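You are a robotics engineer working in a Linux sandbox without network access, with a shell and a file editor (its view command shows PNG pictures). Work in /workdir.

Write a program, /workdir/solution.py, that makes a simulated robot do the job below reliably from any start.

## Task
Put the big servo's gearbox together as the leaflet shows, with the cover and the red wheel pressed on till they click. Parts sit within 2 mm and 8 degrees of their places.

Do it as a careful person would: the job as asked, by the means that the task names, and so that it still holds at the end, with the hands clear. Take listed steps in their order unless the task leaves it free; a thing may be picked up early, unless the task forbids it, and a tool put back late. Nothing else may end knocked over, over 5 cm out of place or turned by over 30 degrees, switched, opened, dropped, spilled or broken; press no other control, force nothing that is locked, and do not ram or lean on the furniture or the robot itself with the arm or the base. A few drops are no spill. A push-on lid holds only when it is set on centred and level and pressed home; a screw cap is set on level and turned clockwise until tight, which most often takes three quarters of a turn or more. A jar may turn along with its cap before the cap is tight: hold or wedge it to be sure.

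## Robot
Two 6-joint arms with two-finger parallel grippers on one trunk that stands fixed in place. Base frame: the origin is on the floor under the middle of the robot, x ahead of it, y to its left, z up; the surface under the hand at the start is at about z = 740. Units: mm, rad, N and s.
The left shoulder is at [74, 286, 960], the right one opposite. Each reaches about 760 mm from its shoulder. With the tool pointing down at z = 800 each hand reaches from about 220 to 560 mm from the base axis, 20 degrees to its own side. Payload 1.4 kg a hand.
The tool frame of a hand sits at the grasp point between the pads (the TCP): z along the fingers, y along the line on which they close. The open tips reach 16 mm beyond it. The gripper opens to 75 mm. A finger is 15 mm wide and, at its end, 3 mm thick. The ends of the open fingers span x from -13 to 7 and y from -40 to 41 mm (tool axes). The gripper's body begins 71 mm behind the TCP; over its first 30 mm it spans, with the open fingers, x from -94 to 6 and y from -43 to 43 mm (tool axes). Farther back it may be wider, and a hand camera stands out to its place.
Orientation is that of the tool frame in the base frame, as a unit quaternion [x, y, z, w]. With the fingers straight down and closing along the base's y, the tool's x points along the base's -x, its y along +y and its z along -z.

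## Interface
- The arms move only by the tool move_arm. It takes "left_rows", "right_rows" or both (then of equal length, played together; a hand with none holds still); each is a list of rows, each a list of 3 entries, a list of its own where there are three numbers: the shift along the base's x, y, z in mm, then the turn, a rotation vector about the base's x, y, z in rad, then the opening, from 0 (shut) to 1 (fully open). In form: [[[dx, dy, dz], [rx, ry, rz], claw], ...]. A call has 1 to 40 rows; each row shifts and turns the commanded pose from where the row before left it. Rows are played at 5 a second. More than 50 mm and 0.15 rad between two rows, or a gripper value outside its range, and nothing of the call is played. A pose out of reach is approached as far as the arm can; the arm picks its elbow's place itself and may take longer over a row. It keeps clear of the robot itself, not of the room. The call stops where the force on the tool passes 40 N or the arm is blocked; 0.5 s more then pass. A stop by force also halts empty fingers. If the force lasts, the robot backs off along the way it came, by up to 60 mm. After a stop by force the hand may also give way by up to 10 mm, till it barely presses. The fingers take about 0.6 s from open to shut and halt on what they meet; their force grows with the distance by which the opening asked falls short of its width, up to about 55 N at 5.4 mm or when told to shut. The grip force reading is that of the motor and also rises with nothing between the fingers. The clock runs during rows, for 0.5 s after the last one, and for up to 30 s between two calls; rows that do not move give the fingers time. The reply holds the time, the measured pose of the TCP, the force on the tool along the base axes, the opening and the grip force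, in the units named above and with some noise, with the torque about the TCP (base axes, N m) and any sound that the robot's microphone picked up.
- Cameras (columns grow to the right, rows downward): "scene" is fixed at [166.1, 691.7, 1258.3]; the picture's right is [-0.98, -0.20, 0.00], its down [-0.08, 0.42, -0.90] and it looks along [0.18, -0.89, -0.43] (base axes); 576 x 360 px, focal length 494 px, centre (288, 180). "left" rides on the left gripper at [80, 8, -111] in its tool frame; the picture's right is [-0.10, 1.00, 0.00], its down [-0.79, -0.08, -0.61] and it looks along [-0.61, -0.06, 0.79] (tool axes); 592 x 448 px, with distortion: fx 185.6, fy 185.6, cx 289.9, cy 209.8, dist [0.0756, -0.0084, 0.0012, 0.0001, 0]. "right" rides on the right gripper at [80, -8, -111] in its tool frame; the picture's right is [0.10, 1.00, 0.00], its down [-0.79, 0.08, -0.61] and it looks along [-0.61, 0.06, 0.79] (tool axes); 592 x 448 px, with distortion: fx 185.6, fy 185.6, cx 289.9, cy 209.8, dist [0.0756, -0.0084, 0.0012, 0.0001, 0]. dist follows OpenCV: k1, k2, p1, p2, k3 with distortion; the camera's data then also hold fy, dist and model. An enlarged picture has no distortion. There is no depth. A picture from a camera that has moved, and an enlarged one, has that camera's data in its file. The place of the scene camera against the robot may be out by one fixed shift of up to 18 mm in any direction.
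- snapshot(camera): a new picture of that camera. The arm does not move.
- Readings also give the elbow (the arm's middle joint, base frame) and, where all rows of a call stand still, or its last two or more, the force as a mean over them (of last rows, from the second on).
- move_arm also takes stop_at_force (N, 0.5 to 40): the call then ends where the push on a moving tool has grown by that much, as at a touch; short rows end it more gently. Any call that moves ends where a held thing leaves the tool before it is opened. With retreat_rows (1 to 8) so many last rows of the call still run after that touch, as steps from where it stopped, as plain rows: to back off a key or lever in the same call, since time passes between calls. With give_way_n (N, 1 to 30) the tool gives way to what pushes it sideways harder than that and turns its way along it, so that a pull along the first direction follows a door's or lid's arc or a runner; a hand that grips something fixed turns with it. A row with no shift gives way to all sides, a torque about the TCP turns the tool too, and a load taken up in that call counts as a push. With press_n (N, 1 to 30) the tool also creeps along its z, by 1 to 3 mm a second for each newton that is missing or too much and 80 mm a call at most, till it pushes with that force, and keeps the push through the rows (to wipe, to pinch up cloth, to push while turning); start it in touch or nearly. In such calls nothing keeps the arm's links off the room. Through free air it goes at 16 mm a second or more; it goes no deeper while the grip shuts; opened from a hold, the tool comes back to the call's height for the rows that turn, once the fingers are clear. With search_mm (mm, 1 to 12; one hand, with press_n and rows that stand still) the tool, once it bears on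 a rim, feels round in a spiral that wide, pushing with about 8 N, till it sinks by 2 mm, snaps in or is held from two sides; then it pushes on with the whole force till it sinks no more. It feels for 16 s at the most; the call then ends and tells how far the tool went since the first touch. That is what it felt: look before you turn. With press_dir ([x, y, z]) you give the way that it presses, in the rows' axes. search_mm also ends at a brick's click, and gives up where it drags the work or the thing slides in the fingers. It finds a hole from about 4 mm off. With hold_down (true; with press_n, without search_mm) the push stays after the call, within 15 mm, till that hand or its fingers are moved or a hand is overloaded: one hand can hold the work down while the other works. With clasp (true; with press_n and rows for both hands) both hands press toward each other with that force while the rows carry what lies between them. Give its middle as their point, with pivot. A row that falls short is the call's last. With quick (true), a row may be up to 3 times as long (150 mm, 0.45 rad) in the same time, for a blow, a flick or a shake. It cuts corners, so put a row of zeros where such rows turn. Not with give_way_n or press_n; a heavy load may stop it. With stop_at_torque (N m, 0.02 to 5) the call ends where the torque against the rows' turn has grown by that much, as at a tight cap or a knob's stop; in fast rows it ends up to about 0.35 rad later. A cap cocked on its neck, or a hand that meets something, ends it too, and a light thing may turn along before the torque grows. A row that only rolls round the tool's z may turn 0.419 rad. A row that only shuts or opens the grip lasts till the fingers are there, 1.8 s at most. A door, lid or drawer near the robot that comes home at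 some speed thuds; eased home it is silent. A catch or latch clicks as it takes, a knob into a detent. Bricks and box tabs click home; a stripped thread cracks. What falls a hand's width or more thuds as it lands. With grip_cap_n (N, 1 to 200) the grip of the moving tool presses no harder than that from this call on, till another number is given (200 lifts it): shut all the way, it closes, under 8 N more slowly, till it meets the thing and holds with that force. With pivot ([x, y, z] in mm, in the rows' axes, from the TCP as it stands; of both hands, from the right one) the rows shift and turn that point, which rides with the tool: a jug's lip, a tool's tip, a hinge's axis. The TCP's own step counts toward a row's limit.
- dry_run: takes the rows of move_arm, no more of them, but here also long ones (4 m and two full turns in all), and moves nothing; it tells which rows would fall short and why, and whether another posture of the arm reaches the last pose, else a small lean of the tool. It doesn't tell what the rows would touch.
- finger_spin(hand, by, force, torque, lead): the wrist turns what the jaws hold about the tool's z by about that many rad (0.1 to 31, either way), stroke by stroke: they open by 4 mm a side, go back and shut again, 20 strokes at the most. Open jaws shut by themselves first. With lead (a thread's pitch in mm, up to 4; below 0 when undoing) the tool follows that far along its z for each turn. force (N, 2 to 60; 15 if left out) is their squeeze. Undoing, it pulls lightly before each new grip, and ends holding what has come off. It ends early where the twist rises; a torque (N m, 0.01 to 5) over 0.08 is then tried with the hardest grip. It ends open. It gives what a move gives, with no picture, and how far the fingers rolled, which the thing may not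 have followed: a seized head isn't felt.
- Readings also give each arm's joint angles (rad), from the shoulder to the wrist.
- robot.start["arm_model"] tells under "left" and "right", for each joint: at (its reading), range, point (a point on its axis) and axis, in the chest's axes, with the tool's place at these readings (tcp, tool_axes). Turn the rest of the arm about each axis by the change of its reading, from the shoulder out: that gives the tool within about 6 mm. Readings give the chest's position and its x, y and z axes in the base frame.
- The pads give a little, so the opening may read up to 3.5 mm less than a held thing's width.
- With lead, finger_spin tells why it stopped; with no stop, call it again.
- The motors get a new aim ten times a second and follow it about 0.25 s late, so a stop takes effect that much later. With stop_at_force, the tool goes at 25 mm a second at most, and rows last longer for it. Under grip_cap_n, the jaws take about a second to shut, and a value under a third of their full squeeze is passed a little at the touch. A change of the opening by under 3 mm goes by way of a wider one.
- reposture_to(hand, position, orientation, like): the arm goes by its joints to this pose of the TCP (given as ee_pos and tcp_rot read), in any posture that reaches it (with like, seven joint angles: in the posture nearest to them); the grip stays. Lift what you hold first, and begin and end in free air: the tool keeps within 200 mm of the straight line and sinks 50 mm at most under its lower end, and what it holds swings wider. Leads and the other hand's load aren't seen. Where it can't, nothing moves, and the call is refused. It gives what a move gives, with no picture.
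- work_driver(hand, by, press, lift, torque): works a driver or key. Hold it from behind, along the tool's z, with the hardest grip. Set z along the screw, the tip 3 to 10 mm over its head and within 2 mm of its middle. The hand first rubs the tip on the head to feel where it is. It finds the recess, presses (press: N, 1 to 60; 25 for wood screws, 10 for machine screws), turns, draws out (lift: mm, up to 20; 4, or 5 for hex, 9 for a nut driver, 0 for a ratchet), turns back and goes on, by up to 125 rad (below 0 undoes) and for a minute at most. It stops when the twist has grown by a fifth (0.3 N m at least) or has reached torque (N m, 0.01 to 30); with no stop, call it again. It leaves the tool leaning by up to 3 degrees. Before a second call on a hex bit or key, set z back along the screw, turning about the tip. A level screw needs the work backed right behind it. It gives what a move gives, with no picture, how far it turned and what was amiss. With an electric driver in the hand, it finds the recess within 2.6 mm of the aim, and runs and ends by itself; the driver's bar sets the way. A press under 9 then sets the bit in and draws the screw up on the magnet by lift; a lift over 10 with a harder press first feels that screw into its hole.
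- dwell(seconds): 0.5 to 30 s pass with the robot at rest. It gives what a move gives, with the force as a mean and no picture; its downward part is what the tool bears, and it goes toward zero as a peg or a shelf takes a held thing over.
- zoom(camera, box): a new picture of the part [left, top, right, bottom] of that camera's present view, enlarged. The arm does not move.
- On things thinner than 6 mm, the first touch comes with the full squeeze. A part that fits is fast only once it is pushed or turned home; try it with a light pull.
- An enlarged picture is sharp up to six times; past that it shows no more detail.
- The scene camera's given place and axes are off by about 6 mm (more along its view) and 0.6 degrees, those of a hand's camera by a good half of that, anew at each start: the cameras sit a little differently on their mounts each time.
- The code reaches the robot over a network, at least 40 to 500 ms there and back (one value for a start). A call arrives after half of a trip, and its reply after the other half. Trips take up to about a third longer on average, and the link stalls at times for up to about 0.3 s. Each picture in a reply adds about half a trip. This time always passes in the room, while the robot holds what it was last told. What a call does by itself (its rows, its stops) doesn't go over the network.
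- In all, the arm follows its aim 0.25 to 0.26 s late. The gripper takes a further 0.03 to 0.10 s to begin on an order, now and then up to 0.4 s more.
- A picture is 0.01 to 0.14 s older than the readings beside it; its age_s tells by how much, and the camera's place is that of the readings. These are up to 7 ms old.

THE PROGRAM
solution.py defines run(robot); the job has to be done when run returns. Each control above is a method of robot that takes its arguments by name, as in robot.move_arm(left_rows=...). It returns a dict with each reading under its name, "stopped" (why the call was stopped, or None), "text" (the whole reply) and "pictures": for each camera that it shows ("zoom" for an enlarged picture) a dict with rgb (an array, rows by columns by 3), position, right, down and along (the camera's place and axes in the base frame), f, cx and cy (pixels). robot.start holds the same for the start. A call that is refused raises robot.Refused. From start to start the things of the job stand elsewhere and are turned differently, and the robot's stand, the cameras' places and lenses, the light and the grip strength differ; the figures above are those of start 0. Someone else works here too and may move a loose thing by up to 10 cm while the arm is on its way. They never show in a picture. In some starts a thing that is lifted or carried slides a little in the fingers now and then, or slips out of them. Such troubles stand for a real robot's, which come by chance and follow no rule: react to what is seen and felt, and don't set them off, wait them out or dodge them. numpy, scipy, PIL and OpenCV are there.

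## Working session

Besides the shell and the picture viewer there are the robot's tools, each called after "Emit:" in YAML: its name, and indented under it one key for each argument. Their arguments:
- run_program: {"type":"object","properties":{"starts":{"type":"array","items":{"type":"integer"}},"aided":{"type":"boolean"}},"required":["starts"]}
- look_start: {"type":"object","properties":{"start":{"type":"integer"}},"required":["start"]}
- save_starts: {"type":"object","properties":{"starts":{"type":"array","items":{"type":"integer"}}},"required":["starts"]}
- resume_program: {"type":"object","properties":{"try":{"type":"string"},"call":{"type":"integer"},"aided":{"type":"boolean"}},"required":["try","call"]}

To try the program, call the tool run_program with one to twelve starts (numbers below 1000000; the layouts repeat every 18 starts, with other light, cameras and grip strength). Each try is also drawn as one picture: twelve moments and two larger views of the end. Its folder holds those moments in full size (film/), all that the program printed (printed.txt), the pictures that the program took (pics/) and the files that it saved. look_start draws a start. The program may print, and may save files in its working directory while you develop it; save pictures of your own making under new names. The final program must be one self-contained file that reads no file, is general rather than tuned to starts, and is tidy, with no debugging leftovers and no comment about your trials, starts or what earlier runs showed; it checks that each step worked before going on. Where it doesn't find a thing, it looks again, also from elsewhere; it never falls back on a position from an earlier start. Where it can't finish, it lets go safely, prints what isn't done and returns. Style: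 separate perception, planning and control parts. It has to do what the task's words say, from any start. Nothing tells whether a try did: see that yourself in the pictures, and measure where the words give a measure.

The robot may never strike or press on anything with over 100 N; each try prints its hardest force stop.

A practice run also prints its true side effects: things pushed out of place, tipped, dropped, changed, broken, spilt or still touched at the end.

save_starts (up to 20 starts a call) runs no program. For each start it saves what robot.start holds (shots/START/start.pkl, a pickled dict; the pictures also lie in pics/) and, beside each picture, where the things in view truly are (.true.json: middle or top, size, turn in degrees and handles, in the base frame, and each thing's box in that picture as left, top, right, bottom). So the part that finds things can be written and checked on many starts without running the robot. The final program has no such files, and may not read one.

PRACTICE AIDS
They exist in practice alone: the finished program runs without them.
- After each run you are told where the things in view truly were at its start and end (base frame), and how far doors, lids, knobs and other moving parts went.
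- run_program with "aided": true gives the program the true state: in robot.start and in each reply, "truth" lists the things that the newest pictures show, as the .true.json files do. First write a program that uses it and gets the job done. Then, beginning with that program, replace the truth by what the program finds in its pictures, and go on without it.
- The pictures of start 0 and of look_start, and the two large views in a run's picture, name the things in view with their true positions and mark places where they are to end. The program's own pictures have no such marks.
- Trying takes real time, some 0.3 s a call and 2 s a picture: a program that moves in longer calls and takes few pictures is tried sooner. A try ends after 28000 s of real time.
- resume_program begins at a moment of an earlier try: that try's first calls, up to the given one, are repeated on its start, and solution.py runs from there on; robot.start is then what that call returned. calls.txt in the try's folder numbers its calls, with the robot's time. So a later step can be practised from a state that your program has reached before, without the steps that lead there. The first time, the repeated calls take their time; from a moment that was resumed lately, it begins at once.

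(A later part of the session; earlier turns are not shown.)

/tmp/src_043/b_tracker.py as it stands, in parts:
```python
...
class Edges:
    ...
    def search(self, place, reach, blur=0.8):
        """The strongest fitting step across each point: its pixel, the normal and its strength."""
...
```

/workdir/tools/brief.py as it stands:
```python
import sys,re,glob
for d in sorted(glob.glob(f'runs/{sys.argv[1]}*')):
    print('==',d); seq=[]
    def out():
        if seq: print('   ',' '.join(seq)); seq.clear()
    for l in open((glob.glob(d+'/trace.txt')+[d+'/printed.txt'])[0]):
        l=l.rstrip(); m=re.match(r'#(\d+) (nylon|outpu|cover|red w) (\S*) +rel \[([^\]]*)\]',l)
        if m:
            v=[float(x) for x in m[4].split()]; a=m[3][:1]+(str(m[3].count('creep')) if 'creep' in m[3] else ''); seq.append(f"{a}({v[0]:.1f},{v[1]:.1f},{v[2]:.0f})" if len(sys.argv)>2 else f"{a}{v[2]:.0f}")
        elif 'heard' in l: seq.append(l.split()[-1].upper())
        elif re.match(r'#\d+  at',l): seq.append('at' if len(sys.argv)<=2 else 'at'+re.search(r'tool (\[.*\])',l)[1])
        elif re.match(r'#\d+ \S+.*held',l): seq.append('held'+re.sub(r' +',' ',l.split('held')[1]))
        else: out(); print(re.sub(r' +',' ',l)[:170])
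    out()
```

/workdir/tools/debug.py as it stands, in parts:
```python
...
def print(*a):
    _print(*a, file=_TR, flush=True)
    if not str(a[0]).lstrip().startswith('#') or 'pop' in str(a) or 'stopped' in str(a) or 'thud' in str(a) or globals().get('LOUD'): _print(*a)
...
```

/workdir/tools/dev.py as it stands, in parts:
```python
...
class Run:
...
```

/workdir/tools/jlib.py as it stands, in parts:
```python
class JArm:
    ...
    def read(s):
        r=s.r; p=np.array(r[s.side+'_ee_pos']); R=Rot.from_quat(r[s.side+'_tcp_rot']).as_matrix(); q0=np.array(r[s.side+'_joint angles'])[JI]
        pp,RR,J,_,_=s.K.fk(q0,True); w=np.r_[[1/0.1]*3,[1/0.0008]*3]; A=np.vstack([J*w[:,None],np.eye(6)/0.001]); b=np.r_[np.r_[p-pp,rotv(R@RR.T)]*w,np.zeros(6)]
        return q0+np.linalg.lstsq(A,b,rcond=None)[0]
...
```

View /workdir/view/a.png

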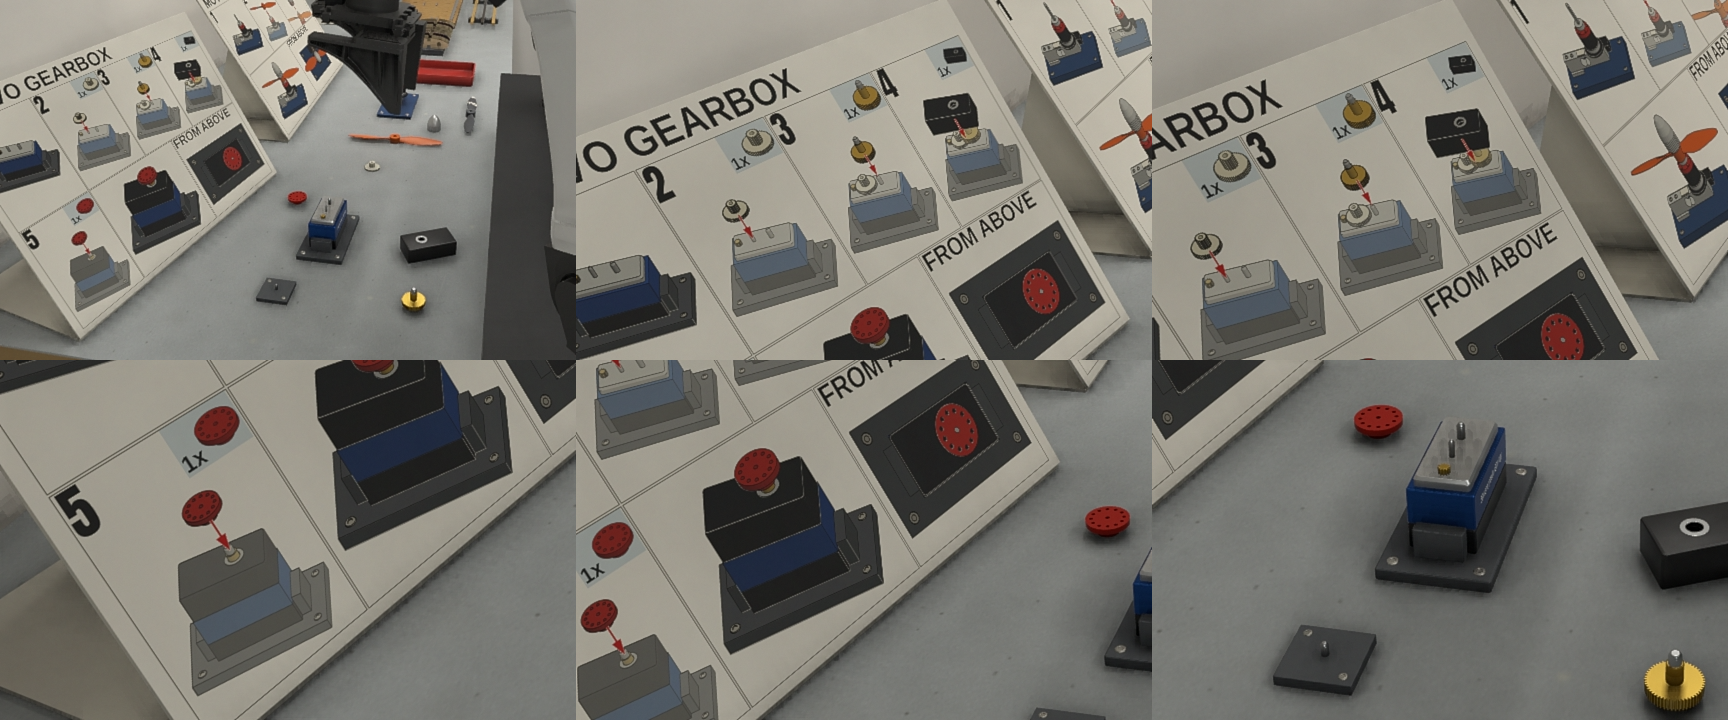

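Emit:
run_program:
  starts: [112,113,114,115,116,117,118,119,120,121,122,123]

```text
start 112: the program ran to its end; ended at 319 s after 231 calls; force stops 0; side effects: none; picture: runs/044_start112/film.png
truly, at the start (base frame, mm): nylon gear middle [336.0, 87.0, 746.0], turned -97.0 degrees; output gear middle [251.0, -38.0, 753.0], turned 142.0 degrees; gear cover middle [392.0, -179.0, 751.0], turned 117.0 degrees; servo wheel middle [475.0, -69.0, 745.0], turned -54.0 degrees; new propeller middle [345.0, -350.0, 746.0], turned 0.0 degrees; spinner nut middle [280.0, -415.0, 755.0], turned -90.0 degrees; cracked propeller middle [215.0, -490.0, 746.0], turned -90.0 degrees; leaflet middle [660.0, 7.0, 873.0], turned -91.0 degrees
truly, at the end (base frame, mm): nylon gear middle [385.0, -21.0, 798.0], turned -113.0 degrees; output gear middle [385.0, -40.0, 806.0], turned 108.0 degrees; gear cover middle [385.0, -30.0, 797.0], turned -90.0 degrees; servo wheel middle [385.0, -40.0, 818.0], turned -30.0 degrees; spinner nut middle [280.0, -415.0, 755.0], turned -90.0 degrees; new propeller middle [345.0, -350.0, 746.0], turned 0.0 degrees; cracked propeller middle [215.0, -490.0, 746.0], turned -90.0 degrees; scrap tray middle [335.0, -695.0, 752.0], turned -90.0 degrees; leaflet middle [634.0, -520.0, 873.0], turned -90.0 degrees
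The gearbox is together.

start 113: the program ran to its end; ended at 466 s after 330 calls; force stops 0; side effects: none; picture: runs/044_start113/film.png
truly, at the start (base frame, mm): nylon gear middle [227.0, 57.0, 746.0], turned 66.0 degrees; output gear middle [337.0, 84.0, 753.0], turned -85.0 degrees; gear cover middle [234.0, -36.0, 751.0], turned -83.0 degrees; servo wheel middle [305.0, -82.0, 745.0], turned 106.0 degrees; new propeller middle [345.0, -350.0, 746.0], turned 0.0 degrees; spinner nut middle [280.0, -415.0, 755.0], turned -90.0 degrees; leaflet middle [610.0, -19.0, 873.0], turned -89.0 degrees; cracked propeller middle [215.0, -490.0, 746.0], turned -90.0 degrees
truly, at the end (base frame, mm): nylon gear middle [385.0, -21.0, 798.0], turned 19.0 degrees; output gear middle [385.0, -40.0, 806.0], turned -99.0 degrees; gear cover middle [385.0, -30.0, 797.0], turned -90.0 degrees; servo wheel middle [385.0, -40.0, 818.0], turned 120.0 degrees; spinner nut middle [280.0, -415.0, 755.0], turned -90.0 degrees; new propeller middle [345.0, -350.0, 746.0], turned 0.0 degrees; cracked propeller middle [215.0, -490.0, 746.0], turned -90.0 degrees; scrap tray middle [335.0, -695.0, 752.0], turned -90.0 degrees; leaflet middle [634.0, -520.0, 873.0], turned -90.0 degrees
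The gearbox is together.

start 114: the program ran to its end; ended at 579 s after 399 calls; force stops 0; side effects: none; picture: runs/044_start114/film.png
truly, at the start (base frame, mm): nylon gear middle [561.0, 45.0, 746.0], turned 130.0 degrees; output gear middle [359.0, -26.0, 753.0], turned -62.0 degrees; gear cover middle [384.0, 76.0, 751.0], turned 34.0 degrees; servo wheel middle [523.0, -55.0, 745.0], turned 70.0 degrees; new propeller middle [445.0, -250.0, 746.0], turned 0.0 degrees; spinner nut middle [380.0, -315.0, 755.0], turned -90.0 degrees; cracked propeller middle [315.0, -390.0, 746.0], turned -90.0 degrees; leaflet middle [748.0, 101.0, 873.0], turned -83.0 degrees
truly, at the end (base frame, mm): output gear middle [485.0, 60.0, 806.0], turned -46.0 degrees; gear cover middle [485.0, 70.0, 797.0], turned -90.0 degrees; servo wheel middle [485.0, 60.0, 818.0], turned 150.0 degrees; cracked propeller middle [315.0, -390.0, 746.0], turned -90.0 degrees; spinner nut middle [380.0, -315.0, 755.0], turned -90.0 degrees; new propeller middle [445.0, -250.0, 746.0], turned 0.0 degrees; scrap tray middle [435.0, -595.0, 752.0], turned -90.0 degrees
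the nylon gear does not go into its seat
The gearbox is together.

start 115: the program ran to its end; ended at 359 s after 237 calls; force stops 0; side effects: none; picture: runs/044_start115/film.png
truly, at the start (base frame, mm): nylon gear middle [260.0, -214.0, 746.0], turned 84.0 degrees; output gear middle [300.0, -70.0, 753.0], turned 146.0 degrees; gear cover middle [384.0, 38.0, 751.0], turned -71.0 degrees; servo wheel middle [308.0, -148.0, 745.0], turned 162.0 degrees; new propeller middle [395.0, -400.0, 746.0], turned 0.0 degrees; spinner nut middle [330.0, -465.0, 755.0], turned -90.0 degrees; leaflet middle [602.0, -86.0, 873.0], turned -104.0 degrees; cracked propeller middle [265.0, -540.0, 746.0], turned -90.0 degrees
truly, at the end (base frame, mm): nylon gear middle [435.0, -71.0, 798.0], turned 115.0 degrees; output gear middle [435.0, -90.0, 806.0], turned -171.0 degrees; gear cover middle [435.0, -80.0, 797.0], turned -90.0 degrees; servo wheel middle [435.0, -90.0, 818.0], turned -150.0 degrees; spinner nut middle [330.0, -465.0, 755.0], turned -90.0 degrees; new propeller middle [395.0, -400.0, 746.0], turned 0.0 degrees; cracked propeller middle [265.0, -540.0, 746.0], turned -90.0 degrees; scrap tray middle [385.0, -745.0, 752.0], turned -90.0 degrees
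The gearbox is together.

start 116: the program ran to its end; ended at 467 s after 292 calls; force stops 0; side effects: none; picture: runs/044_start116/film.png
truly, at the start (base frame, mm): nylon gear middle [483.0, 54.0, 746.0], turned -99.0 degrees; output gear middle [278.0, 78.0, 753.0], turned 64.0 degrees; gear cover middle [362.0, -149.0, 751.0], turned 40.0 degrees; servo wheel middle [329.0, 165.0, 745.0], turned 60.0 degrees; new propeller middle [345.0, -300.0, 746.0], turned 0.0 degrees; spinner nut middle [280.0, -365.0, 755.0], turned -90.0 degrees; leaflet middle [641.0, -2.0, 873.0], turned -84.0 degrees; cracked propeller middle [215.0, -440.0, 746.0], turned -90.0 degrees
truly, at the end (base frame, mm): nylon gear middle [385.0, 29.0, 798.0], turned -72.0 degrees; output gear middle [385.0, 10.0, 806.0], turned 64.0 degrees; gear cover middle [385.0, 20.0, 797.0], turned -90.0 degrees; servo wheel middle [385.0, 10.0, 818.0], turned 30.0 degrees; spinner nut middle [280.0, -365.0, 755.0], turned -90.0 degrees; cracked propeller middle [215.0, -440.0, 746.0], turned -90.0 degrees; new propeller middle [345.0, -300.0, 746.0], turned 0.0 degrees; scrap tray middle [335.0, -645.0, 752.0], turned -90.0 degrees; leaflet middle [634.0, -470.0, 873.0], turned -90.0 degrees
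The gearbox is together.

start 117: the program ran to its end; ended at 398 s after 247 calls; force stops 0; side effects: none; picture: runs/044_start117/film.png
truly, at the start (base frame, mm): nylon gear middle [438.0, -53.0, 746.0], turned 140.0 degrees; output gear middle [398.0, 255.0, 753.0], turned 56.0 degrees; gear cover middle [276.0, -56.0, 751.0], turned 13.0 degrees; servo wheel middle [359.0, 139.0, 745.0], turned 8.0 degrees; new propeller middle [395.0, -250.0, 746.0], turned 0.0 degrees; spinner nut middle [330.0, -315.0, 755.0], turned -90.0 degrees; cracked propeller middle [265.0, -390.0, 746.0], turned -90.0 degrees; leaflet middle [702.0, 42.0, 873.0], turned -101.0 degrees
truly, at the end (base frame, mm): nylon gear middle [435.0, 79.0, 798.0], turned 151.0 degrees; output gear middle [435.0, 60.0, 806.0], turned 30.0 degrees; gear cover middle [435.0, 70.0, 797.0], turned -90.0 degrees; servo wheel middle [435.0, 60.0, 818.0], turned 0.0 degrees; cracked propeller middle [265.0, -390.0, 746.0], turned -90.0 degrees; spinner nut middle [330.0, -315.0, 755.0], turned -90.0 degrees; new propeller middle [395.0, -250.0, 746.0], turned 0.0 degrees; scrap tray middle [385.0, -595.0, 752.0], turned -90.0 degrees; leaflet middle [684.0, -420.0, 873.0], turned -90.0 degrees; plywood rib middle [430.0, -759.0, 763.0], turned -90.0 degrees
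The gearbox is together.

start 118: the program ran to its end; ended at 462 s after 275 calls; force stops 0; side effects: none; picture: runs/044_start118/film.png
truly, at the start (base frame, mm): nylon gear middle [410.0, 149.0, 746.0], turned -168.0 degrees; output gear middle [359.0, 121.0, 753.0], turned 119.0 degrees; gear cover middle [517.0, 8.0, 751.0], turned -118.0 degrees; servo wheel middle [367.0, -54.0, 745.0], turned -90.0 degrees; new propeller middle [445.0, -200.0, 746.0], turned 0.0 degrees; spinner nut middle [380.0, -265.0, 755.0], turned -90.0 degrees; cracked propeller middle [315.0, -340.0, 746.0], turned -90.0 degrees
truly, at the end (base frame, mm): nylon gear middle [485.0, 129.0, 798.0], turned -168.0 degrees; output gear middle [485.0, 110.0, 806.0], turned 122.0 degrees; gear cover middle [485.0, 120.0, 797.0], turned -90.0 degrees; servo wheel middle [485.0, 110.0, 818.0], turned -60.0 degrees; cracked propeller middle [315.0, -340.0, 746.0], turned -90.0 degrees; spinner nut middle [380.0, -265.0, 755.0], turned -90.0 degrees; scrap tray middle [435.0, -545.0, 752.0], turned -90.0 degrees; new propeller middle [445.0, -200.0, 746.0], turned 0.0 degrees; plywood rib middle [480.0, -709.0, 763.0], turned -90.0 degrees
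The gearbox is together.

start 119: the program ran to its end; ended at 442 s after 247 calls; force stops 0; side effects: none; picture: runs/044_start119/film.png
truly, at the start (base frame, mm): nylon gear middle [301.0, 34.0, 746.0], turned 161.0 degrees; output gear middle [365.0, -131.0, 753.0], turned 135.0 degrees; gear cover middle [399.0, -275.0, 751.0], turned 89.0 degrees; servo wheel middle [324.0, -272.0, 745.0], turned 118.0 degrees; new propeller middle [395.0, -400.0, 746.0], turned 0.0 degrees; spinner nut middle [330.0, -465.0, 755.0], turned -90.0 degrees; cracked propeller middle [265.0, -540.0, 746.0], turned -90.0 degrees; leaflet middle [673.0, -121.0, 873.0], turned -92.0 degrees
truly, at the end (base frame, mm): nylon gear middle [435.0, -71.0, 798.0], turned 136.0 degrees; output gear middle [435.0, -90.0, 806.0], turned 133.0 degrees; gear cover middle [435.0, -80.0, 797.0], turned -90.0 degrees; servo wheel middle [435.0, -90.0, 818.0], turned 150.0 degrees; spinner nut middle [330.0, -465.0, 755.0], turned -90.0 degrees; new propeller middle [395.0, -400.0, 746.0], turned 0.0 degrees; cracked propeller middle [265.0, -540.0, 746.0], turned -90.0 degrees; scrap tray middle [385.0, -745.0, 752.0], turned -90.0 degrees
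The gearbox is together.

start 120: the program ran to its end; ended at 354 s after 232 calls; force stops 0; side effects: none; picture: runs/044_start120/film.png
truly, at the start (base frame, mm): nylon gear middle [418.0, -94.0, 746.0], turned -107.0 degrees; output gear middle [497.0, -119.0, 753.0], turned 36.0 degrees; gear cover middle [517.0, 16.0, 751.0], turned -72.0 degrees; servo wheel middle [319.0, 40.0, 745.0], turned 172.0 degrees; new propeller middle [395.0, -300.0, 746.0], turned 0.0 degrees; spinner nut middle [330.0, -365.0, 755.0], turned -90.0 degrees; cracked propeller middle [265.0, -440.0, 746.0], turned -90.0 degrees; leaflet middle [680.0, 37.0, 873.0], turned -89.0 degrees
truly, at the end (base frame, mm): nylon gear middle [435.0, 29.0, 798.0], turned -95.0 degrees; output gear middle [435.0, 10.0, 806.0], turned 60.0 degrees; gear cover middle [435.0, 20.0, 797.0], turned -90.0 degrees; servo wheel middle [435.0, 10.0, 818.0], turned -180.0 degrees; cracked propeller middle [265.0, -440.0, 746.0], turned -90.0 degrees; spinner nut middle [330.0, -365.0, 755.0], turned -90.0 degrees; new propeller middle [395.0, -300.0, 746.0], turned 0.0 degrees; scrap tray middle [385.0, -645.0, 752.0], turned -90.0 degrees
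The gearbox is together.

start 121: the program ran to its end; ended at 822 s after 424 calls; force stops 0; side effects: none; picture: runs/044_start121/film.png
truly, at the start (base frame, mm): nylon gear middle [312.0, -20.0, 746.0], turned -37.0 degrees; output gear middle [510.0, -96.0, 753.0], turned -163.0 degrees; gear cover middle [320.0, -167.0, 751.0], turned 76.0 degrees; servo wheel middle [432.0, -251.0, 745.0], turned 0.0 degrees; new propeller middle [395.0, -400.0, 746.0], turned 0.0 degrees; spinner nut middle [330.0, -465.0, 755.0], turned -90.0 degrees; cracked propeller middle [265.0, -540.0, 746.0], turned -90.0 degrees; leaflet middle [665.0, -82.0, 873.0], turned -91.0 degrees
truly, at the end (base frame, mm): nylon gear middle [435.0, -71.0, 798.0], turned -30.0 degrees; output gear middle [435.0, -90.0, 806.0], turned -55.0 degrees; gear cover middle [256.0, -70.0, 759.0], turned 130.0 degrees; servo wheel middle [432.0, -251.0, 745.0], turned 0.0 degrees; spinner nut middle [330.0, -465.0, 755.0], turned -90.0 degrees; new propeller middle [395.0, -400.0, 746.0], turned 0.0 degrees; cracked propeller middle [265.0, -540.0, 746.0], turned -90.0 degrees; scrap tray middle [385.0, -745.0, 752.0], turned -90.0 degrees
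   #157 stopped: stopped in row 19 (right hand): the held thing left the tool; the commanded pose is now the measured one
the cover is not where it was
the cover is not where it was
the cover is not where it was
the cover is not where it was
the cover is not where it was
the cover is not where it was
the cover is not where it was
the cover is not where it was
the cover is not where it was
the cover is not where it was
the cover is not where it was
Stopped: the cover could not be fitted. Not fitted: cover, red wheel.

start 122: the program ran to its end; ended at 419 s after 243 calls; force stops 0; side effects: none; picture: runs/044_start122/film.png
truly, at the start (base frame, mm): nylon gear middle [417.0, -235.0, 746.0], turned 67.0 degrees; output gear middle [392.0, -162.0, 753.0], turned 38.0 degrees; gear cover middle [253.0, -147.0, 751.0], turned -76.0 degrees; servo wheel middle [283.0, -59.0, 745.0], turned 134.0 degrees; new propeller middle [345.0, -350.0, 746.0], turned 0.0 degrees; spinner nut middle [280.0, -415.0, 755.0], turned -90.0 degrees; cracked propeller middle [215.0, -490.0, 746.0], turned -90.0 degrees; leaflet middle [632.0, -47.0, 873.0], turned -99.0 degrees; leaflet middle [634.0, -520.0, 873.0], turned -90.0 degrees
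truly, at the end (base frame, mm): nylon gear middle [385.0, -21.0, 798.0], turned 117.0 degrees; output gear middle [385.0, -40.0, 806.0], turned 52.0 degrees; gear cover middle [385.0, -30.0, 797.0], turned -90.0 degrees; servo wheel middle [385.0, -40.0, 818.0], turned 91.0 degrees; spinner nut middle [280.0, -415.0, 755.0], turned -90.0 degrees; cracked propeller middle [215.0, -490.0, 746.0], turned -90.0 degrees; new propeller middle [345.0, -350.0, 746.0], turned 0.0 degrees; scrap tray middle [335.0, -695.0, 752.0], turned -90.0 degrees; leaflet middle [634.0, -520.0, 873.0], turned -90.0 degrees
The gearbox is together.

start 123: the program ran to its end; ended at 492 s after 346 calls; force stops 0; side effects: none; picture: runs/044_start123/film.png
truly, at the start (base frame, mm): nylon gear middle [485.0, -117.0, 746.0], turned 80.0 degrees; output gear middle [317.0, 16.0, 753.0], turned 39.0 degrees; gear cover middle [353.0, -211.0, 751.0], turned 102.0 degrees; servo wheel middle [346.0, 141.0, 745.0], turned 170.0 degrees; new propeller middle [345.0, -350.0, 746.0], turned 0.0 degrees; spinner nut middle [280.0, -415.0, 755.0], turned -90.0 degrees; leaflet middle [661.0, -60.0, 873.0], turned -78.0 degrees; cracked propeller middle [215.0, -490.0, 746.0], turned -90.0 degrees
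truly, at the end (base frame, mm): output gear middle [385.0, -40.0, 806.0], turned 29.0 degrees; gear cover middle [385.0, -30.0, 797.0], turned -89.0 degrees; servo wheel middle [385.0, -40.0, 818.0], turned 150.0 degrees; spinner nut middle [280.0, -415.0, 755.0], turned -90.0 degrees; new propeller middle [345.0, -350.0, 746.0], turned 0.0 degrees; cracked propeller middle [215.0, -490.0, 746.0], turned -90.0 degrees; scrap tray middle [335.0, -695.0, 752.0], turned -90.0 degrees; leaflet middle [634.0, -520.0, 873.0], turned -90.0 degrees
the nylon gear is not where it was
   #273 text: heard: pop
The gearbox is together.
```

```bash
cd /workdir && python3 tools/brief.py 044_start121 | cut -c1-400; python3 tools/brief.py 044_start114 v| cut -c1-1500;  python3 tools/brief.py 044_start123 v| cut -c1-1500
```

```text
== runs/044_start121
#28 calibrated right [-11. -2. 12. 2. -4. 8. 2. 1. -3. 9. 4. 3.] [435. -79. 740.] 91 n 7
#49 calibrated left [-13. 5. 6. 5. -8. -59. 0. 1. 1. 6. 0. 5.] [436. -79. 739.] 90 n 12
#49 PLAN nylon gear at [312. -22.] yaw 1 tilt 0: right grip 10.9 cost 0.1 pitch 0.0 yaw 48->51
    at at at at at held [ 1.76 0.21 -22.23] [ 0. -1.2] w 8.0 0.75 0.76 g97 g78 g68 c268 e56 e51
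#96 SEATED nylon gear True t 137 [-0.4 0.5 0.8 -0.1 -0.1 0.1] 0.96 0.99
#96 PLAN output gear at [509. -90.] yaw 0 tilt 0: right grip 8.8 cost 0.9 pitch 0.0 yaw -75->29
    at at at held [ 3.63 0.16 -30.52] [-0.8 -0.2] w 7.7 0.88 0.94 g94 g79 g68 e56 e51
#133 SEATED output gear True t 192 [ 0.1 -0.6 -0.5 0.4 0.1 1.1] 0.96 0.93
#141 PLAN cover at [ 321. -168.] yaw -104 tilt 0: right grip 38.0 cost 9.6 pitch -0.24 yaw 76->135 RELAY [280. -38.] -45
    at at at held [ 0.11 -0.02 -23.94] [-14. 0.2] w 37.3 0.84 0.97
 #157 stopped: stopped in row 19 (right hand): the held thing left the tool; the commanded pose is now the measured one
#167 PLAN cover at [275. -45.] yaw -45 tilt 0: right grip 38.0 cost 1.7 pitch 0.0 yaw -45->90
the cover is not where it was
#185 PLAN cover at [252. -58.] yaw 127 tilt 0: right grip 38.0 cost 11.0 pitch 0.18 yaw 308->135 RELAY [320. -18.] -45
the cover is not where it was
#194 PLAN cover at [260. -68.] yaw 127 tilt 0: right grip 38.0 cost 7.5 pitch -0.36 yaw 127->90
the cover is not where it was
#238 PLAN cover at [256. -68.] yaw 127 tilt 0: left grip 38.0 cost 10.6 pitch 0.18 yaw 308->270 RELAY [280. 32.] 90
the cover is not where it was
#247 PLAN cover at [258. -72.] yaw 135 tilt 0: right grip 38.0 cost 10.0 pitch -0.36 yaw 135->90
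the cover is not where it was
#263 PLAN cover at [244. -50.] yaw 127 tilt 0: left grip 38.0 cost 12.5 pitch 0.18 yaw 308->270 RELAY [280. 32.] 90
the cover is not where it was
#309 PLAN cover at [256. -68.] yaw 127 tilt 0: right grip 38.0 cost 11.5 pitch 0.18 yaw 308->135 RELAY [332. -32.] -45
the cover is not where it was
#331 PLAN cover at [258. -70.] yaw 127 tilt 0: left grip 38.0 cost 11.3 pitch 0.18 yaw 308->270 RELAY [280. 30.] 90
the cover is not where it was
#377 PLAN cover at [256. -68.] yaw 127 tilt 0: right grip 38.0 cost 13.0 pitch 0.18 yaw 308->135 RELAY [324. -14.] -45
the cover is not where it was
#398 PLAN cover at [258. -70.] yaw 127 tilt 0: right grip 38.0 cost 12.0 pitch -0.36 yaw 127->90
the cover is not where it was
#413 PLAN cover at [246. -48.] yaw 127 tilt 0: right grip 38.0 cost 13.1 pitch 0.36 yaw 308->135 RELAY [326. -24.] -45
the cover is not where it was
Stopped: the cover could not be fitted. Not fitted: cover, red wheel.
== runs/044_start114
#26 calibrated left [-20. -2. 9. -7. 8. -1. -1. -1. 5. 6. -1. 2.] [492. 79. 740.] 91 n 7
#46 calibrated right [ 35. -1. -1. -64. 67. 6. 0. 3. -4. 9. 5. 4.] [492. 79. 739.] 92 n 12
#46 PLAN nylon gear at [566. 51.] yaw 0 tilt 0: left grip 10.9 cost 5.0 pitch -0.36 yaw -26->-26
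    at[21.6  0.5 72.3] at[ 6.9  1.1 36. ] at[ 2.1  1.5 25.1] at[ 1.4  0.6 22.6] held [ -2.96 0.22 -20.29] [-20.6 0.9] w 7.9 0.61 0.62 g(2.2,0.1,94) g(0.9,-0.6,80) g(-1.4,-4.4,71) c3(-1.9,-2.2,71) e(-0.8,-0.1,64) e(-0.8,-0.2,64) g(0.3,2.1,76) g(0.3,-1.4,70) c2(-0.9,-2.8,70) e(-0.3,-0.6,64) e(-0.3,-0.9,64) g(0.9,0.7,76) g(0.1,-1.7,71) c2(-0.3,-2.3,71) e(0.5,0.1,63) e(0.5,0.0,63) g(1.9,1.8,76) g(-0.2,-2.1,71) c4(-2.0,-2.2,70) e(-1.0,-0.1,63) e(-1.3,-0.1,64) g(0.4,2.4,76) g(-0.6,-1.9,71) c2(-1.9,-1.7,71) e(-0.7,0.6,63) e(-0.7,0.5,63) g(0.6,3.0,76) g(-2.2,-2.2,72) c2(-1.8,-3.7,72) e(-0.9,-1.1,64) e(-1.0,-1.2,64) g(0.7,1.0,77)
the nylon gear does not go into its seat
#169 PLAN nylon gear at [566. 50.] yaw 4 tilt 0: left grip 10.9 cost 5.2 pitch -0.36 yaw -46->-46
    at[13.4 -0.4 70.3] at[ 5.  -1.1 37.1] at[ 0.5 -0.8 24.5] at[ 1.5  0.2 22.4] held [ -1.66 0.01 -22.36] [-20.6 -0.3] w 8.0 0.64 0.62 g(-0.9,1.5,95) g(1.0,-0.0,80) g(1.0,-3.2,69) c2(-1.3,-1.8,69) e(0.0,0.3,58) e(0.1,0.3,51)
#214 SEATED nylon gear True t 321 [-0.1 0.3 -0.1 -0. 0.1 -0.3] 0.98 0.99
#214 PLAN output gear at [370. -20.] yaw -2 tilt 0: left grip 8.8 cost 1.0 pitch -0.24 yaw -46->-28
    at[14.5  1.4 77.9] at[ 7.  -0.5 43.1] at[ 3.4 -0.5 30.8] at[ 0.8  2.9 28.7] at[ 1.6 -0.1 29.4] held [ -1.25 -0.18 -29.81] [-13.3 0.5] w 7.7 0.94 0.95 g(3.8,-0.6,95) g(3.1,-0.5,77) g(-0.1,-1.8,66) c2(-1.0,-1.2,65) e(-0.1,0.4,60) e(-0.1,0.2,51)
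#262 SEATED output gear True t 377 [-0.3 0. -0.1 -0. 0.2 0.4] 0.90 0.96
#262 PLAN cover at [390. 82.] yaw -144 tilt 0: left grip 38.0 cost 1.8 pitch -0.12 yaw 36->272
    at[ 6.1  0.3 76.9] at[ 1.3  0.2 38.1] at[ 0.9  1.9 27.2] at[-0.9  0.8 24.6] held [ 0.74 -0.07 -24.24] [-7.3 0.3] w 37.4 0.70 0.92 g(1.7,0.2,98) g(0.9,-1.1,80) g(-0.0,-2.6,69) c2(-2.3,-3.5,69) e(0.7,1.3,53) e(0.7,1.2,53) w(0.0,0.3,49) e(0.1,0.2,46) SNAP
#314 SEATED cover True t 447 [ 0.1 0. 0.1 -0.1 -0.3 0.4] 0.92 0.99
#322 PLAN red wheel at [531. -49.] yaw 0 tilt 0: right grip 30.0 cost 9.5 pitch -0.36 yaw 28->70 RELAY [280. -38.] 0
    at[15.8 -6.9 72.4] at[12.  -0.9 36.7] at[ 1.  -0.6 21.5] at[-0.2  0.6 20.2] held [ 0.81 0.13 -20.75] [-19.7 -0.3] w 28.5 0.98 0.99
#355 PLAN red wheel at [278. -44.] yaw 53 tilt 0: left grip 30.0 cost 1.0 pitch -0.24 yaw -78->-28
    at[ 7.6 -5.8 70.7] at[ 2.7 -2.9 34.3] at[ 0.1 -0.7 21.7] at[-1.9 -0.1 19.6] held [ 2.18 -0.11 -20.09] [-12.7 0.4] w 28.5 0.95 0.98 g(0.5,-1.0,114) g(1.8,-2.1,98) g(-0.6,-2.8,88) c2(-1.6,-2.0,88) e(-0.1,0.8,73) SNAP
#397 SEATED red wheel True t 573 [-0.2 0. -0.3 0.1 -0.2 0.4] 0.90 0.96
The gearbox is together.
== runs/044_start123
#28 calibrated right [ 3. -0. 11. 13. 41. -14. 0. 1. 3. 11. 4. 2.] [381. -31. 739.] 91 n 7
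#57 calibrated left [ 7. 7. 1. 19. 11. -76. -2. -0. 2. 3. 1. 4.] [381. -31. 739.] 90 n 12
#57 PLAN nylon gear at [ 480. -121.] yaw -0 tilt 0: right grip 10.9 cost 0.2 pitch 0.0 yaw -17->41
the nylon gear is not where it was
#72 PLAN nylon gear at [521. -37.] yaw -0 tilt 0: right grip 10.9 cost 5.1 pitch -0.36 yaw 70->41
    at[18.7 -7.3 71.2] at[ 7.9  1.  37.6] at[ 2.5  0.8 23.9] at[ 0.9  0.2 22.1] at[ 1.4  0.7 22.2] held [ -1.8 0.02 -22.52] [-20. 0.1] w 7.8 0.75 0.76 g(-0.1,1.1,95) g(0.3,0.6,77) g(0.5,0.3,66) c3(1.8,-1.2,66) e(-0.2,0.3,56) e(-0.2,0.2,51)
#124 SEATED nylon gear True t 183 [-0.3 0.1 0.3 0.1 -0.1 0.3] 0.97 0.96
#124 PLAN output gear at [315. 13.] yaw 2 tilt 0: right grip 8.8 cost 0.0 pitch 0.0 yaw 51->39
    at[-4.   6.2 79.3] at[-2.   2.7 41.8] at[-1.3  1.  29.2] held [ 1.56 0.18 -29.35] [ 0.6 -0.4] w 7.3 0.87 0.90 g(-0.3,-1.3,95) g(0.3,0.0,77) g(-1.6,-5.0,66) c6(2.8,-0.2,66) c3(1.2,-1.5,66) e(0.1,-0.0,57) e(0.1,-0.1,51)
#170 SEATED output gear True t 238 [ 0.3 0. -0.4 0.3 0.2 -1.4] 0.97 0.93
#170 PLAN cover at [ 349. -214.] yaw -78 tilt 0: right grip 38.0 cost 1.1 pitch 0.0 yaw -78->90
    at[-6.1 -0.9 77. ] at[-2.4  0.6 37.1] at[-2.4  0.7 24.4] held [ 2.13 0.07 -23.8 ] [-0.8 -0.1] w 37.1 0.68 0.97 g(-0.2,-2.0,98) g(0.4,1.1,79) g(4.4,-3.3,70) c2(3.5,-3.5,70) e(-2.7,1.4,53) e(-2.7,1.4,54) w(-3.6,0.5,53) e(-3.4,0.5,54) w(-1.0,-0.1,49) e(-0.9,0.0,47)
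#223 SEATED cover True t 314 [-0.2 0.1 0.1 0.3 0.3 -0.1] 0.98 1.00
#242 SEATED cover True t 340 [-0. 0.1 -0.1 0.2 0.3 -0. ] 0.97 1.00
#260 SEATED cover True t 365 [-0.1 0.1 -0.1 0.3 0.2 -0. ] 0.97 1.00
#260 PLAN cover at [381. -32.] yaw 90 tilt 0: left grip 38.0 cost 2.4 pitch -0.12 yaw 270->270
    at[ 2.8 -3.1 77.2] at[-0.6 -0.8 40.1] at[-1.5 -0.1 26. ] POP held [ 1.73 -0.17 -25.66] [-7.3 0.4] w 37.1 0.76 0.93 g(1.5,-0.4,95) g(1.0,-0.8,81) g(-2.1,-3.2,68) c1(-3.3,-2.2,68) e(0.4,1.3,53) e(0.4,1.2,53) w(0.7,-0.4,50) e(0.6,-0.2,48) SNAP
#305 SEATED cover True t 431 [ 0.1 0.1 0.1 -0.1 -0.2 0.6] 0.85 0.99
#305 PLAN red wheel at [341. 141.] yaw -2 tilt 0: left grip 30.0 cost 0.4 pitch -0.12 yaw -29->-47
    at[ 2.7  0.6 71.5] at[-0.7  1.2 32.5] at[-2.6  0.8 20.2] held [ 3. -0.65 -19.6 ] [-6.8 3.6] w 28.4 0.17 1.00 g(1.8,-2.1,116) g(1.4,-0.7,97) g(-0.8,-1.6,87) c1(-2.3,-1.5,87) e(-0.5,0.2,79) e(-0.1,0.6,74) SNAP
#344 SEATED red wheel True t 486 [-0.1 0.2 -0.2 0.1 0.2 -0.2] 0.89 0.95
The gearbox is together.
```

View /workdir/runs/044_start121/film.png

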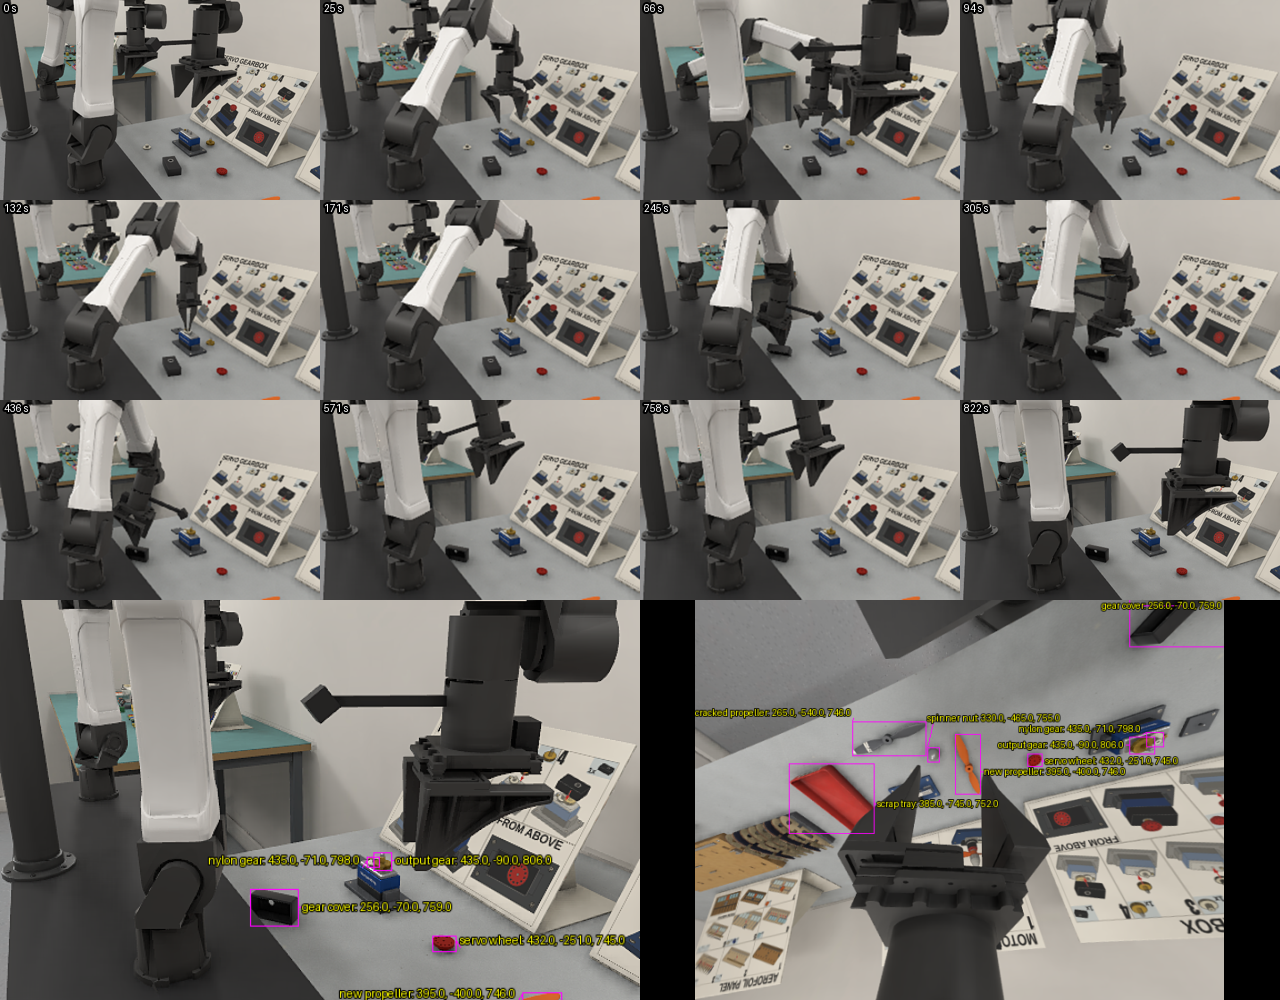

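```bash
cd /workdir && python3 - <<'EOF'
exec(open('tools/dev.py').read())
R=Run('044_start123')
for e in R.L:
    if e['kind']!='match' and 205<=e['call']<=275:
        r=e['reply']; t=r['text']
        if 'heard' in t or 'heard' in r or e['call'] in (212,213,214,215,216,217,218,219): print(e['call'],e['kind'],r.get('heard'),r.get('time'),r.get('right_wrist_force'),r.get('right_ee_pos'))
EOF
grep -n "cover" runs/044_start123/trace.txt | cut -c1-200 | head -30; sed -n 205,224p runs/044_start123/calls.txt | cut -c1-200
```

```text
212 move_arm None 300.9 [-0.4, -0.9, 17.0] [380.2, -24.0, 805.2]
213 move_arm None 302.2 [-1.1, -2.0, 20.5] [380.0, -23.4, 804.4]
214 move_arm None 303.6 [-0.7, -1.5, 24.8] [379.9, -23.6, 803.7]
215 move_arm None 305.0 [-1.7, -3.0, 27.5] [379.3, -23.2, 803.1]
216 move_arm None 306.4 [-1.4, -2.1, 5.1] [380.6, -24.5, 806.7]
217 move_arm None 307.4 [0.1, -0.8, 6.3] [380.5, -24.4, 806.8]
218 move_arm None 308.3 [0.1, 0.3, 5.5] [380.4, -24.3, 806.8]
219 move_arm None 309.3 [-0.2, -0.4, 5.3] [380.6, -24.8, 806.7]
273 move_arm pop 391.8 [0.2, 0.5, -1.8] [260.6, -396.1, 980.6]
32:#170 PLAN cover at [ 349. -214.] yaw -78 tilt 0: right grip 38.0 cost 1.1 pitch 0.0 yaw -78->90 
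36:#185 cover grip,go      F -2 held [  2.13   0.07 -23.8 ] [-0.8 -0.1] w 37.1 0.68 0.97
37:#188 cover go           rel [-0.21 -2.03 97.61] tilt [ 1.  -3.4] yaw 0.0 F -1 held [  2.09   0.26 -23.79] [-0.7 -0.1] w 37.1 0.92 0.97
38:#192 cover go           rel [ 0.38  1.11 79.3 ] tilt [ 2.  -2.1] yaw 0.5 F 1 held [  2.14   0.25 -23.8 ] [-0.7 -0.1] w 37.1 0.96 0.98
39:#195 cover go           rel [ 4.41 -3.3  69.67] tilt [ 2. -2.] yaw 0.4 F -0 held [  2.14   0.25 -23.8 ] [-0.7 -0.1] w 37.1 0.98 0.97
40:#198 cover creep,creep  rel [ 3.54 -3.5  69.88] tilt [ 1.8 -2.1] yaw 0.4 F -0 held [  2.15   0.26 -23.81] [-0.8 -0.1] w 37.1 0.97 0.97
41:#200 cover ease         rel [-2.67  1.38 53.36] tilt [-3.4  0.1] yaw 0.5 F 0 held [  0.67   0.2  -22.4 ] [-3.8 -0.4] w 37.1 0.29 0.98 0.97
42:#202 cover ease         rel [-2.7   1.45 53.57] tilt [-3.3  0.2] yaw 0.9 F 3 held [  0.71   0.34 -22.37] [-3.8 -0.4] w 37.1 0.93 1.00
43:#204 cover wiggle       rel [-3.56  0.47 53.49] tilt [-3.4  0.1] yaw 0.9 F 3 held [  0.73   0.36 -22.37] [-3.8 -0.4] w 37.1 0.81 1.00
44:#206 cover ease         rel [-3.44  0.47 53.51] tilt [-3.5  0.1] yaw 0.9 F 6 held [  0.73   0.36 -22.38] [-3.8 -0.4] w 37.1 0.83 0.99
45:#208 cover wiggle       rel [-0.98 -0.09 48.95] tilt [-3.   0.3] yaw 0.7 F 1 held [  0.65   0.33 -22.38] [-3.9 -0.4] w 37.1 0.96 1.00
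46:#210 cover ease         rel [-0.86  0.01 47.24] tilt [-3.   0.4] yaw 1.0 F 4 held [  0.76   0.38 -22.36] [-3.9 -0.4] w 37.1 0.80 0.93
47:#223 SEATED cover True t 314 [-0.2  0.1  0.1  0.3  0.3 -0.1] 0.98 1.00
48:#242 SEATED cover True t 340 [-0.   0.1 -0.1  0.2  0.3 -0. ] 0.97 1.00
49:#260 SEATED cover True t 365 [-0.1  0.1 -0.1  0.3  0.2 -0. ] 0.97 1.00
50:#260 PLAN cover at [381. -32.] yaw 90 tilt 0: left grip 38.0 cost 2.4 pitch -0.12 yaw 270->270 
55:#275 cover grip,go      F -2 held [  1.73  -0.17 -25.66] [-7.3  0.4] w 37.1 0.76 0.93
56:#278 cover go           rel [ 1.46 -0.38 94.54] tilt [-1.7 -1.7] yaw 0.0 F -0 held [  1.68  -0.15 -25.68] [-7.2  0.4] w 37.1 0.97 0.98
57:#281 cover go           rel [ 0.96 -0.78 81.27] tilt [-1.9 -2. ] yaw -0.3 F 1 held [  1.77  -0.34 -25.64] [-7.3  0.5] w 37.1 0.78 0.95
58:#284 cover go           rel [-2.1  -3.21 68.43] tilt [-1.7 -1.7] yaw 0.8 F -0 held [  1.8   -0.15 -25.65] [-7.3  0.4] w 37.1 0.85 0.95
59:#286 cover creep        rel [-3.32 -2.16 68.31] tilt [-2.  -1.4] yaw 0.7 F 0 held [  1.8   -0.16 -25.65] [-7.3  0.4] w 37.1 0.86 0.94
60:#288 cover ease         rel [ 0.37  1.26 53.05] tilt [-3.  -0.7] yaw 1.2 F 1 held [  2.39   0.1  -25.1 ] [-4.7 -0.3] w 37.1 0.37 0.93 0.92
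61:#290 cover ease         rel [ 0.37  1.2  53.09] tilt [-3.  -0.8] yaw 1.2 F 5 held [  2.4    0.08 -25.09] [-4.7 -0.3] w 37.1 0.95 0.93
62:#292 cover wiggle       rel [ 0.67 -0.4  50.06] tilt [-2.7 -1.1] yaw 1.2 F 0 held [  2.53   0.09 -25.05] [-4.8 -0.3] w 37.1 0.97 0.96
63:#294 cover ease         rel [ 0.57 -0.23 47.75] tilt [-2.6 -0.6] yaw 0.8 F 4 held [  2.51   0.1  -25.06] [-4.7 -0.3] w 37.1 0.97 0.93
65:#305 SEATED cover True t 431 [ 0.1  0.1  0.1 -0.1 -0.2  0.6] 0.85 0.99
205 290.7 s move_arm
206 290.8 s zoom
207 295.9 s move_arm
208 295.9 s zoom
209 297.5 s move_arm
210 297.5 s zoom
211 299.5 s move_arm
212 300.9 s move_arm
213 302.2 s move_arm
214 303.6 s move_arm
215 305.0 s move_arm
216 306.4 s move_arm
217 307.4 s move_arm
218 308.3 s move_arm
219 309.3 s move_arm
220 310.9 s move_arm
221 313.1 s move_arm
222 314.2 s dwell
223 314.3 s zoom
224 316.6 s move_arm
```

```bash
cd /workdir && cat tools/ov.py; grep -n "nylon" runs/044_start114/trace.txt | head -5; grep -n " at " runs/044_start114/trace.txt | head -10
```

```text
exec(open('/workdir/tools/dev.py').read())
R=Run(sys.argv[1]); cols=int(sys.argv[2]); sc=float(sys.argv[3])
calls=[int(c) for c in sys.argv[4:]] or list(R.files)
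tile([R.overlay(c,sc) for c in calls],cols)
3:#46 PLAN nylon gear at [566.  51.] yaw 0 tilt 0: left grip 10.9 cost 5.0 pitch -0.36 yaw -26->-26 
8:#68 nylon grip,go      F -2 held [ -2.96   0.22 -20.29] [-20.6   0.9] w 7.9 0.61 0.62
9:#71 nylon go           rel [ 2.25  0.09 94.48] tilt [ 1.2 -0.6] yaw -90.3 F -0 held [ -2.94   0.21 -20.27] [-20.6   0.9] w 7.9 0.62 0.62 0.95
10:#74 nylon go           rel [ 0.86 -0.58 80.35] tilt [ 1.6 -0.9] yaw -89.8 F 1 held [ -2.97   0.22 -20.3 ] [-20.6   0.9] w 7.9 0.64 0.69 0.94
11:#77 nylon go           rel [-1.38 -4.37 71.25] tilt [ 2.  -1.1] yaw -90.0 F 1 held [ -2.94   0.23 -20.28] [-20.6   0.9] w 7.9 0.64 0.67 0.92
3:#46 PLAN nylon gear at [566.  51.] yaw 0 tilt 0: left grip 10.9 cost 5.0 pitch -0.36 yaw -26->-26 
4:#53  at [568.4  52.2 739.5] in tool [21.6  0.5 72.3] 0.61 1.00
5:#56  at [568.4  53.3 739.1] in tool [ 6.9  1.1 36. ] 0.54 0.94
6:#59  at [568.6  53.8 739.2] in tool [ 2.1  1.5 25.1] 0.86
7:#64  at [568.8  53.5 740.2] in tool [ 1.4  0.6 22.6] 0.81
42:#169 PLAN nylon gear at [566.  50.] yaw 4 tilt 0: left grip 10.9 cost 5.2 pitch -0.36 yaw -46->-46 
43:#174  at [568.9  46.  739.7] in tool [13.4 -0.4 70.3] 0.54 0.99
44:#177  at [567.8  44.9 739.2] in tool [ 5.  -1.1 37.1] 0.49 0.94
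45:#180  at [567.7  44.6 739.2] in tool [ 0.5 -0.8 24.5] 0.81
46:#185  at [568.4  45.  740.4] in tool [ 1.5  0.2 22.4] 0.80
```

```bash
cd /workdir && python3 - <<'EOF'
exec(open('tools/dev.py').read())
R=Run('044_start123')
for e in R.L:
    if e['kind']!='match' and e['call'] in (211,212,213,214,215,216,222,273,295,296,297):
        print(e['call'],e['kind'],[l for l in e['reply']['text'].splitlines() if not l.startswith(('left','right','chest'))], e['reply'].get('right_wrist_force'), e['reply'].get('right_ee_pos'))
import re
for f in sorted(glob.glob('runs/04*/trace.txt')+glob.glob('runs/038*/trace.txt')):
    L=[l for l in open(f) if 'SEATED cover' in l or 'SEATED red' in l]
    print(f[5:17],[re.search(r'\[(.*)\]',l)[1].split()[2] for l in L], open(f).read().count('heard'))
EOF
python3 tools/ov.py 044_start114 2 1.5 64 68 71 74
```

```text
211 move_arm ['time: 299.5'] [-0.6, 0.2, 11.0] [380.6, -23.9, 806.7]
212 move_arm ['time: 300.9'] [-0.4, -0.9, 17.0] [380.2, -24.0, 805.2]
213 move_arm ['time: 302.2'] [-1.1, -2.0, 20.5] [380.0, -23.4, 804.4]
214 move_arm ['time: 303.6'] [-0.7, -1.5, 24.8] [379.9, -23.6, 803.7]
215 move_arm ['time: 305.0'] [-1.7, -3.0, 27.5] [379.3, -23.2, 803.1]
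216 move_arm ['time: 306.4'] [-1.4, -2.1, 5.1] [380.6, -24.5, 806.7]
222 dwell ['time: 314.2'] [-0.1, -1.2, -1.3] [381.4, -25.2, 848.2]
273 move_arm ['time: 391.8', 'heard: pop'] [0.2, 0.5, -1.8] [260.6, -396.1, 980.6]
295 move_arm ['time: 418.2'] [-0.9, 0.8, -0.6] [261.7, -396.9, 982.1]
296 move_arm ['time: 419.6'] [0.0, -0.1, -0.4] [261.7, -396.9, 982.2]
297 move_arm ['time: 421.0', 'heard: snap'] [0.8, -1.1, 0.0] [261.8, -396.9, 982.3]
038_start40/ ['0.1', '0.'] 2
038_start41/ [] 0
038_start43/ ['0.', '-0.3'] 2
038_start45/ ['-0.3', '-0.3'] 2
038_start47/ ['0.1', '-0.1'] 2
038_start50/ ['-0.'] 1
038_start51/ ['0.2', '-0.3'] 2
038_start54/ [] 0
038_start55/ ['0.2', '-0.1'] 2
038_start60/ [] 0
038_start64/ ['0.4', '-0.1'] 2
038_start71/ ['0.2', '-0.'] 2
040_start41/ [] 0
041_start41/ ['0.', '-0.2'] 2
041_start50/ ['0.2', '-0.4'] 2
041_start54/ ['0.1', '-0.3'] 2
041_start60/ ['0.', '-0.3'] 2
042_start100 ['0.3', '-0.'] 2
042_start101 ['0.2', '-0.4'] 2
042_start102 ['0.4', '-0.3'] 2
042_start103 ['-0.', '-0.2'] 2
042_start104 ['0.2', '-71.9', '-0.2'] 2
042_start105 ['0.2', '-0.3'] 2
042_start106 ['-0.1', '-0.'] 2
042_start107 ['0.3', '0.'] 2
042_start108 ['0.2', '-0.2'] 2
042_start109 ['-0.1', '-0.'] 2
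042_start110 ['0.1', '-0.3'] 2
042_start111 ['0.2', '-0.3'] 2
043_start104 ['0.4', '-0.6'] 2
043_start109 ['0.1', '-0.'] 2
043_start36/ ['0.', '-0.3'] 2
043_start41/ ['-0.', '-0.2'] 2
043_start50/ ['0.1', '-0.3'] 2
043_start54/ ['0.', '-0.1'] 2
044_start112 ['-0.', '-0.1'] 2
044_start113 ['0.', '-0.2'] 2
044_start114 ['0.1', '-0.3'] 2
044_start115 ['0.2', '0.1'] 2
044_start116 ['-0.', '-0.2'] 2
044_start117 ['0.1', '-0.3'] 2
044_start118 ['0.1', '-0.'] 2
044_start119 ['0.2', '-0.3'] 2
044_start120 ['-0.1', '-0.5'] 2
044_start121 [] 0
044_start122 ['0.', '-0.3'] 2
044_start123 ['0.1', '-0.1', '-0.1', '0.1', '-0.2'] 3
```

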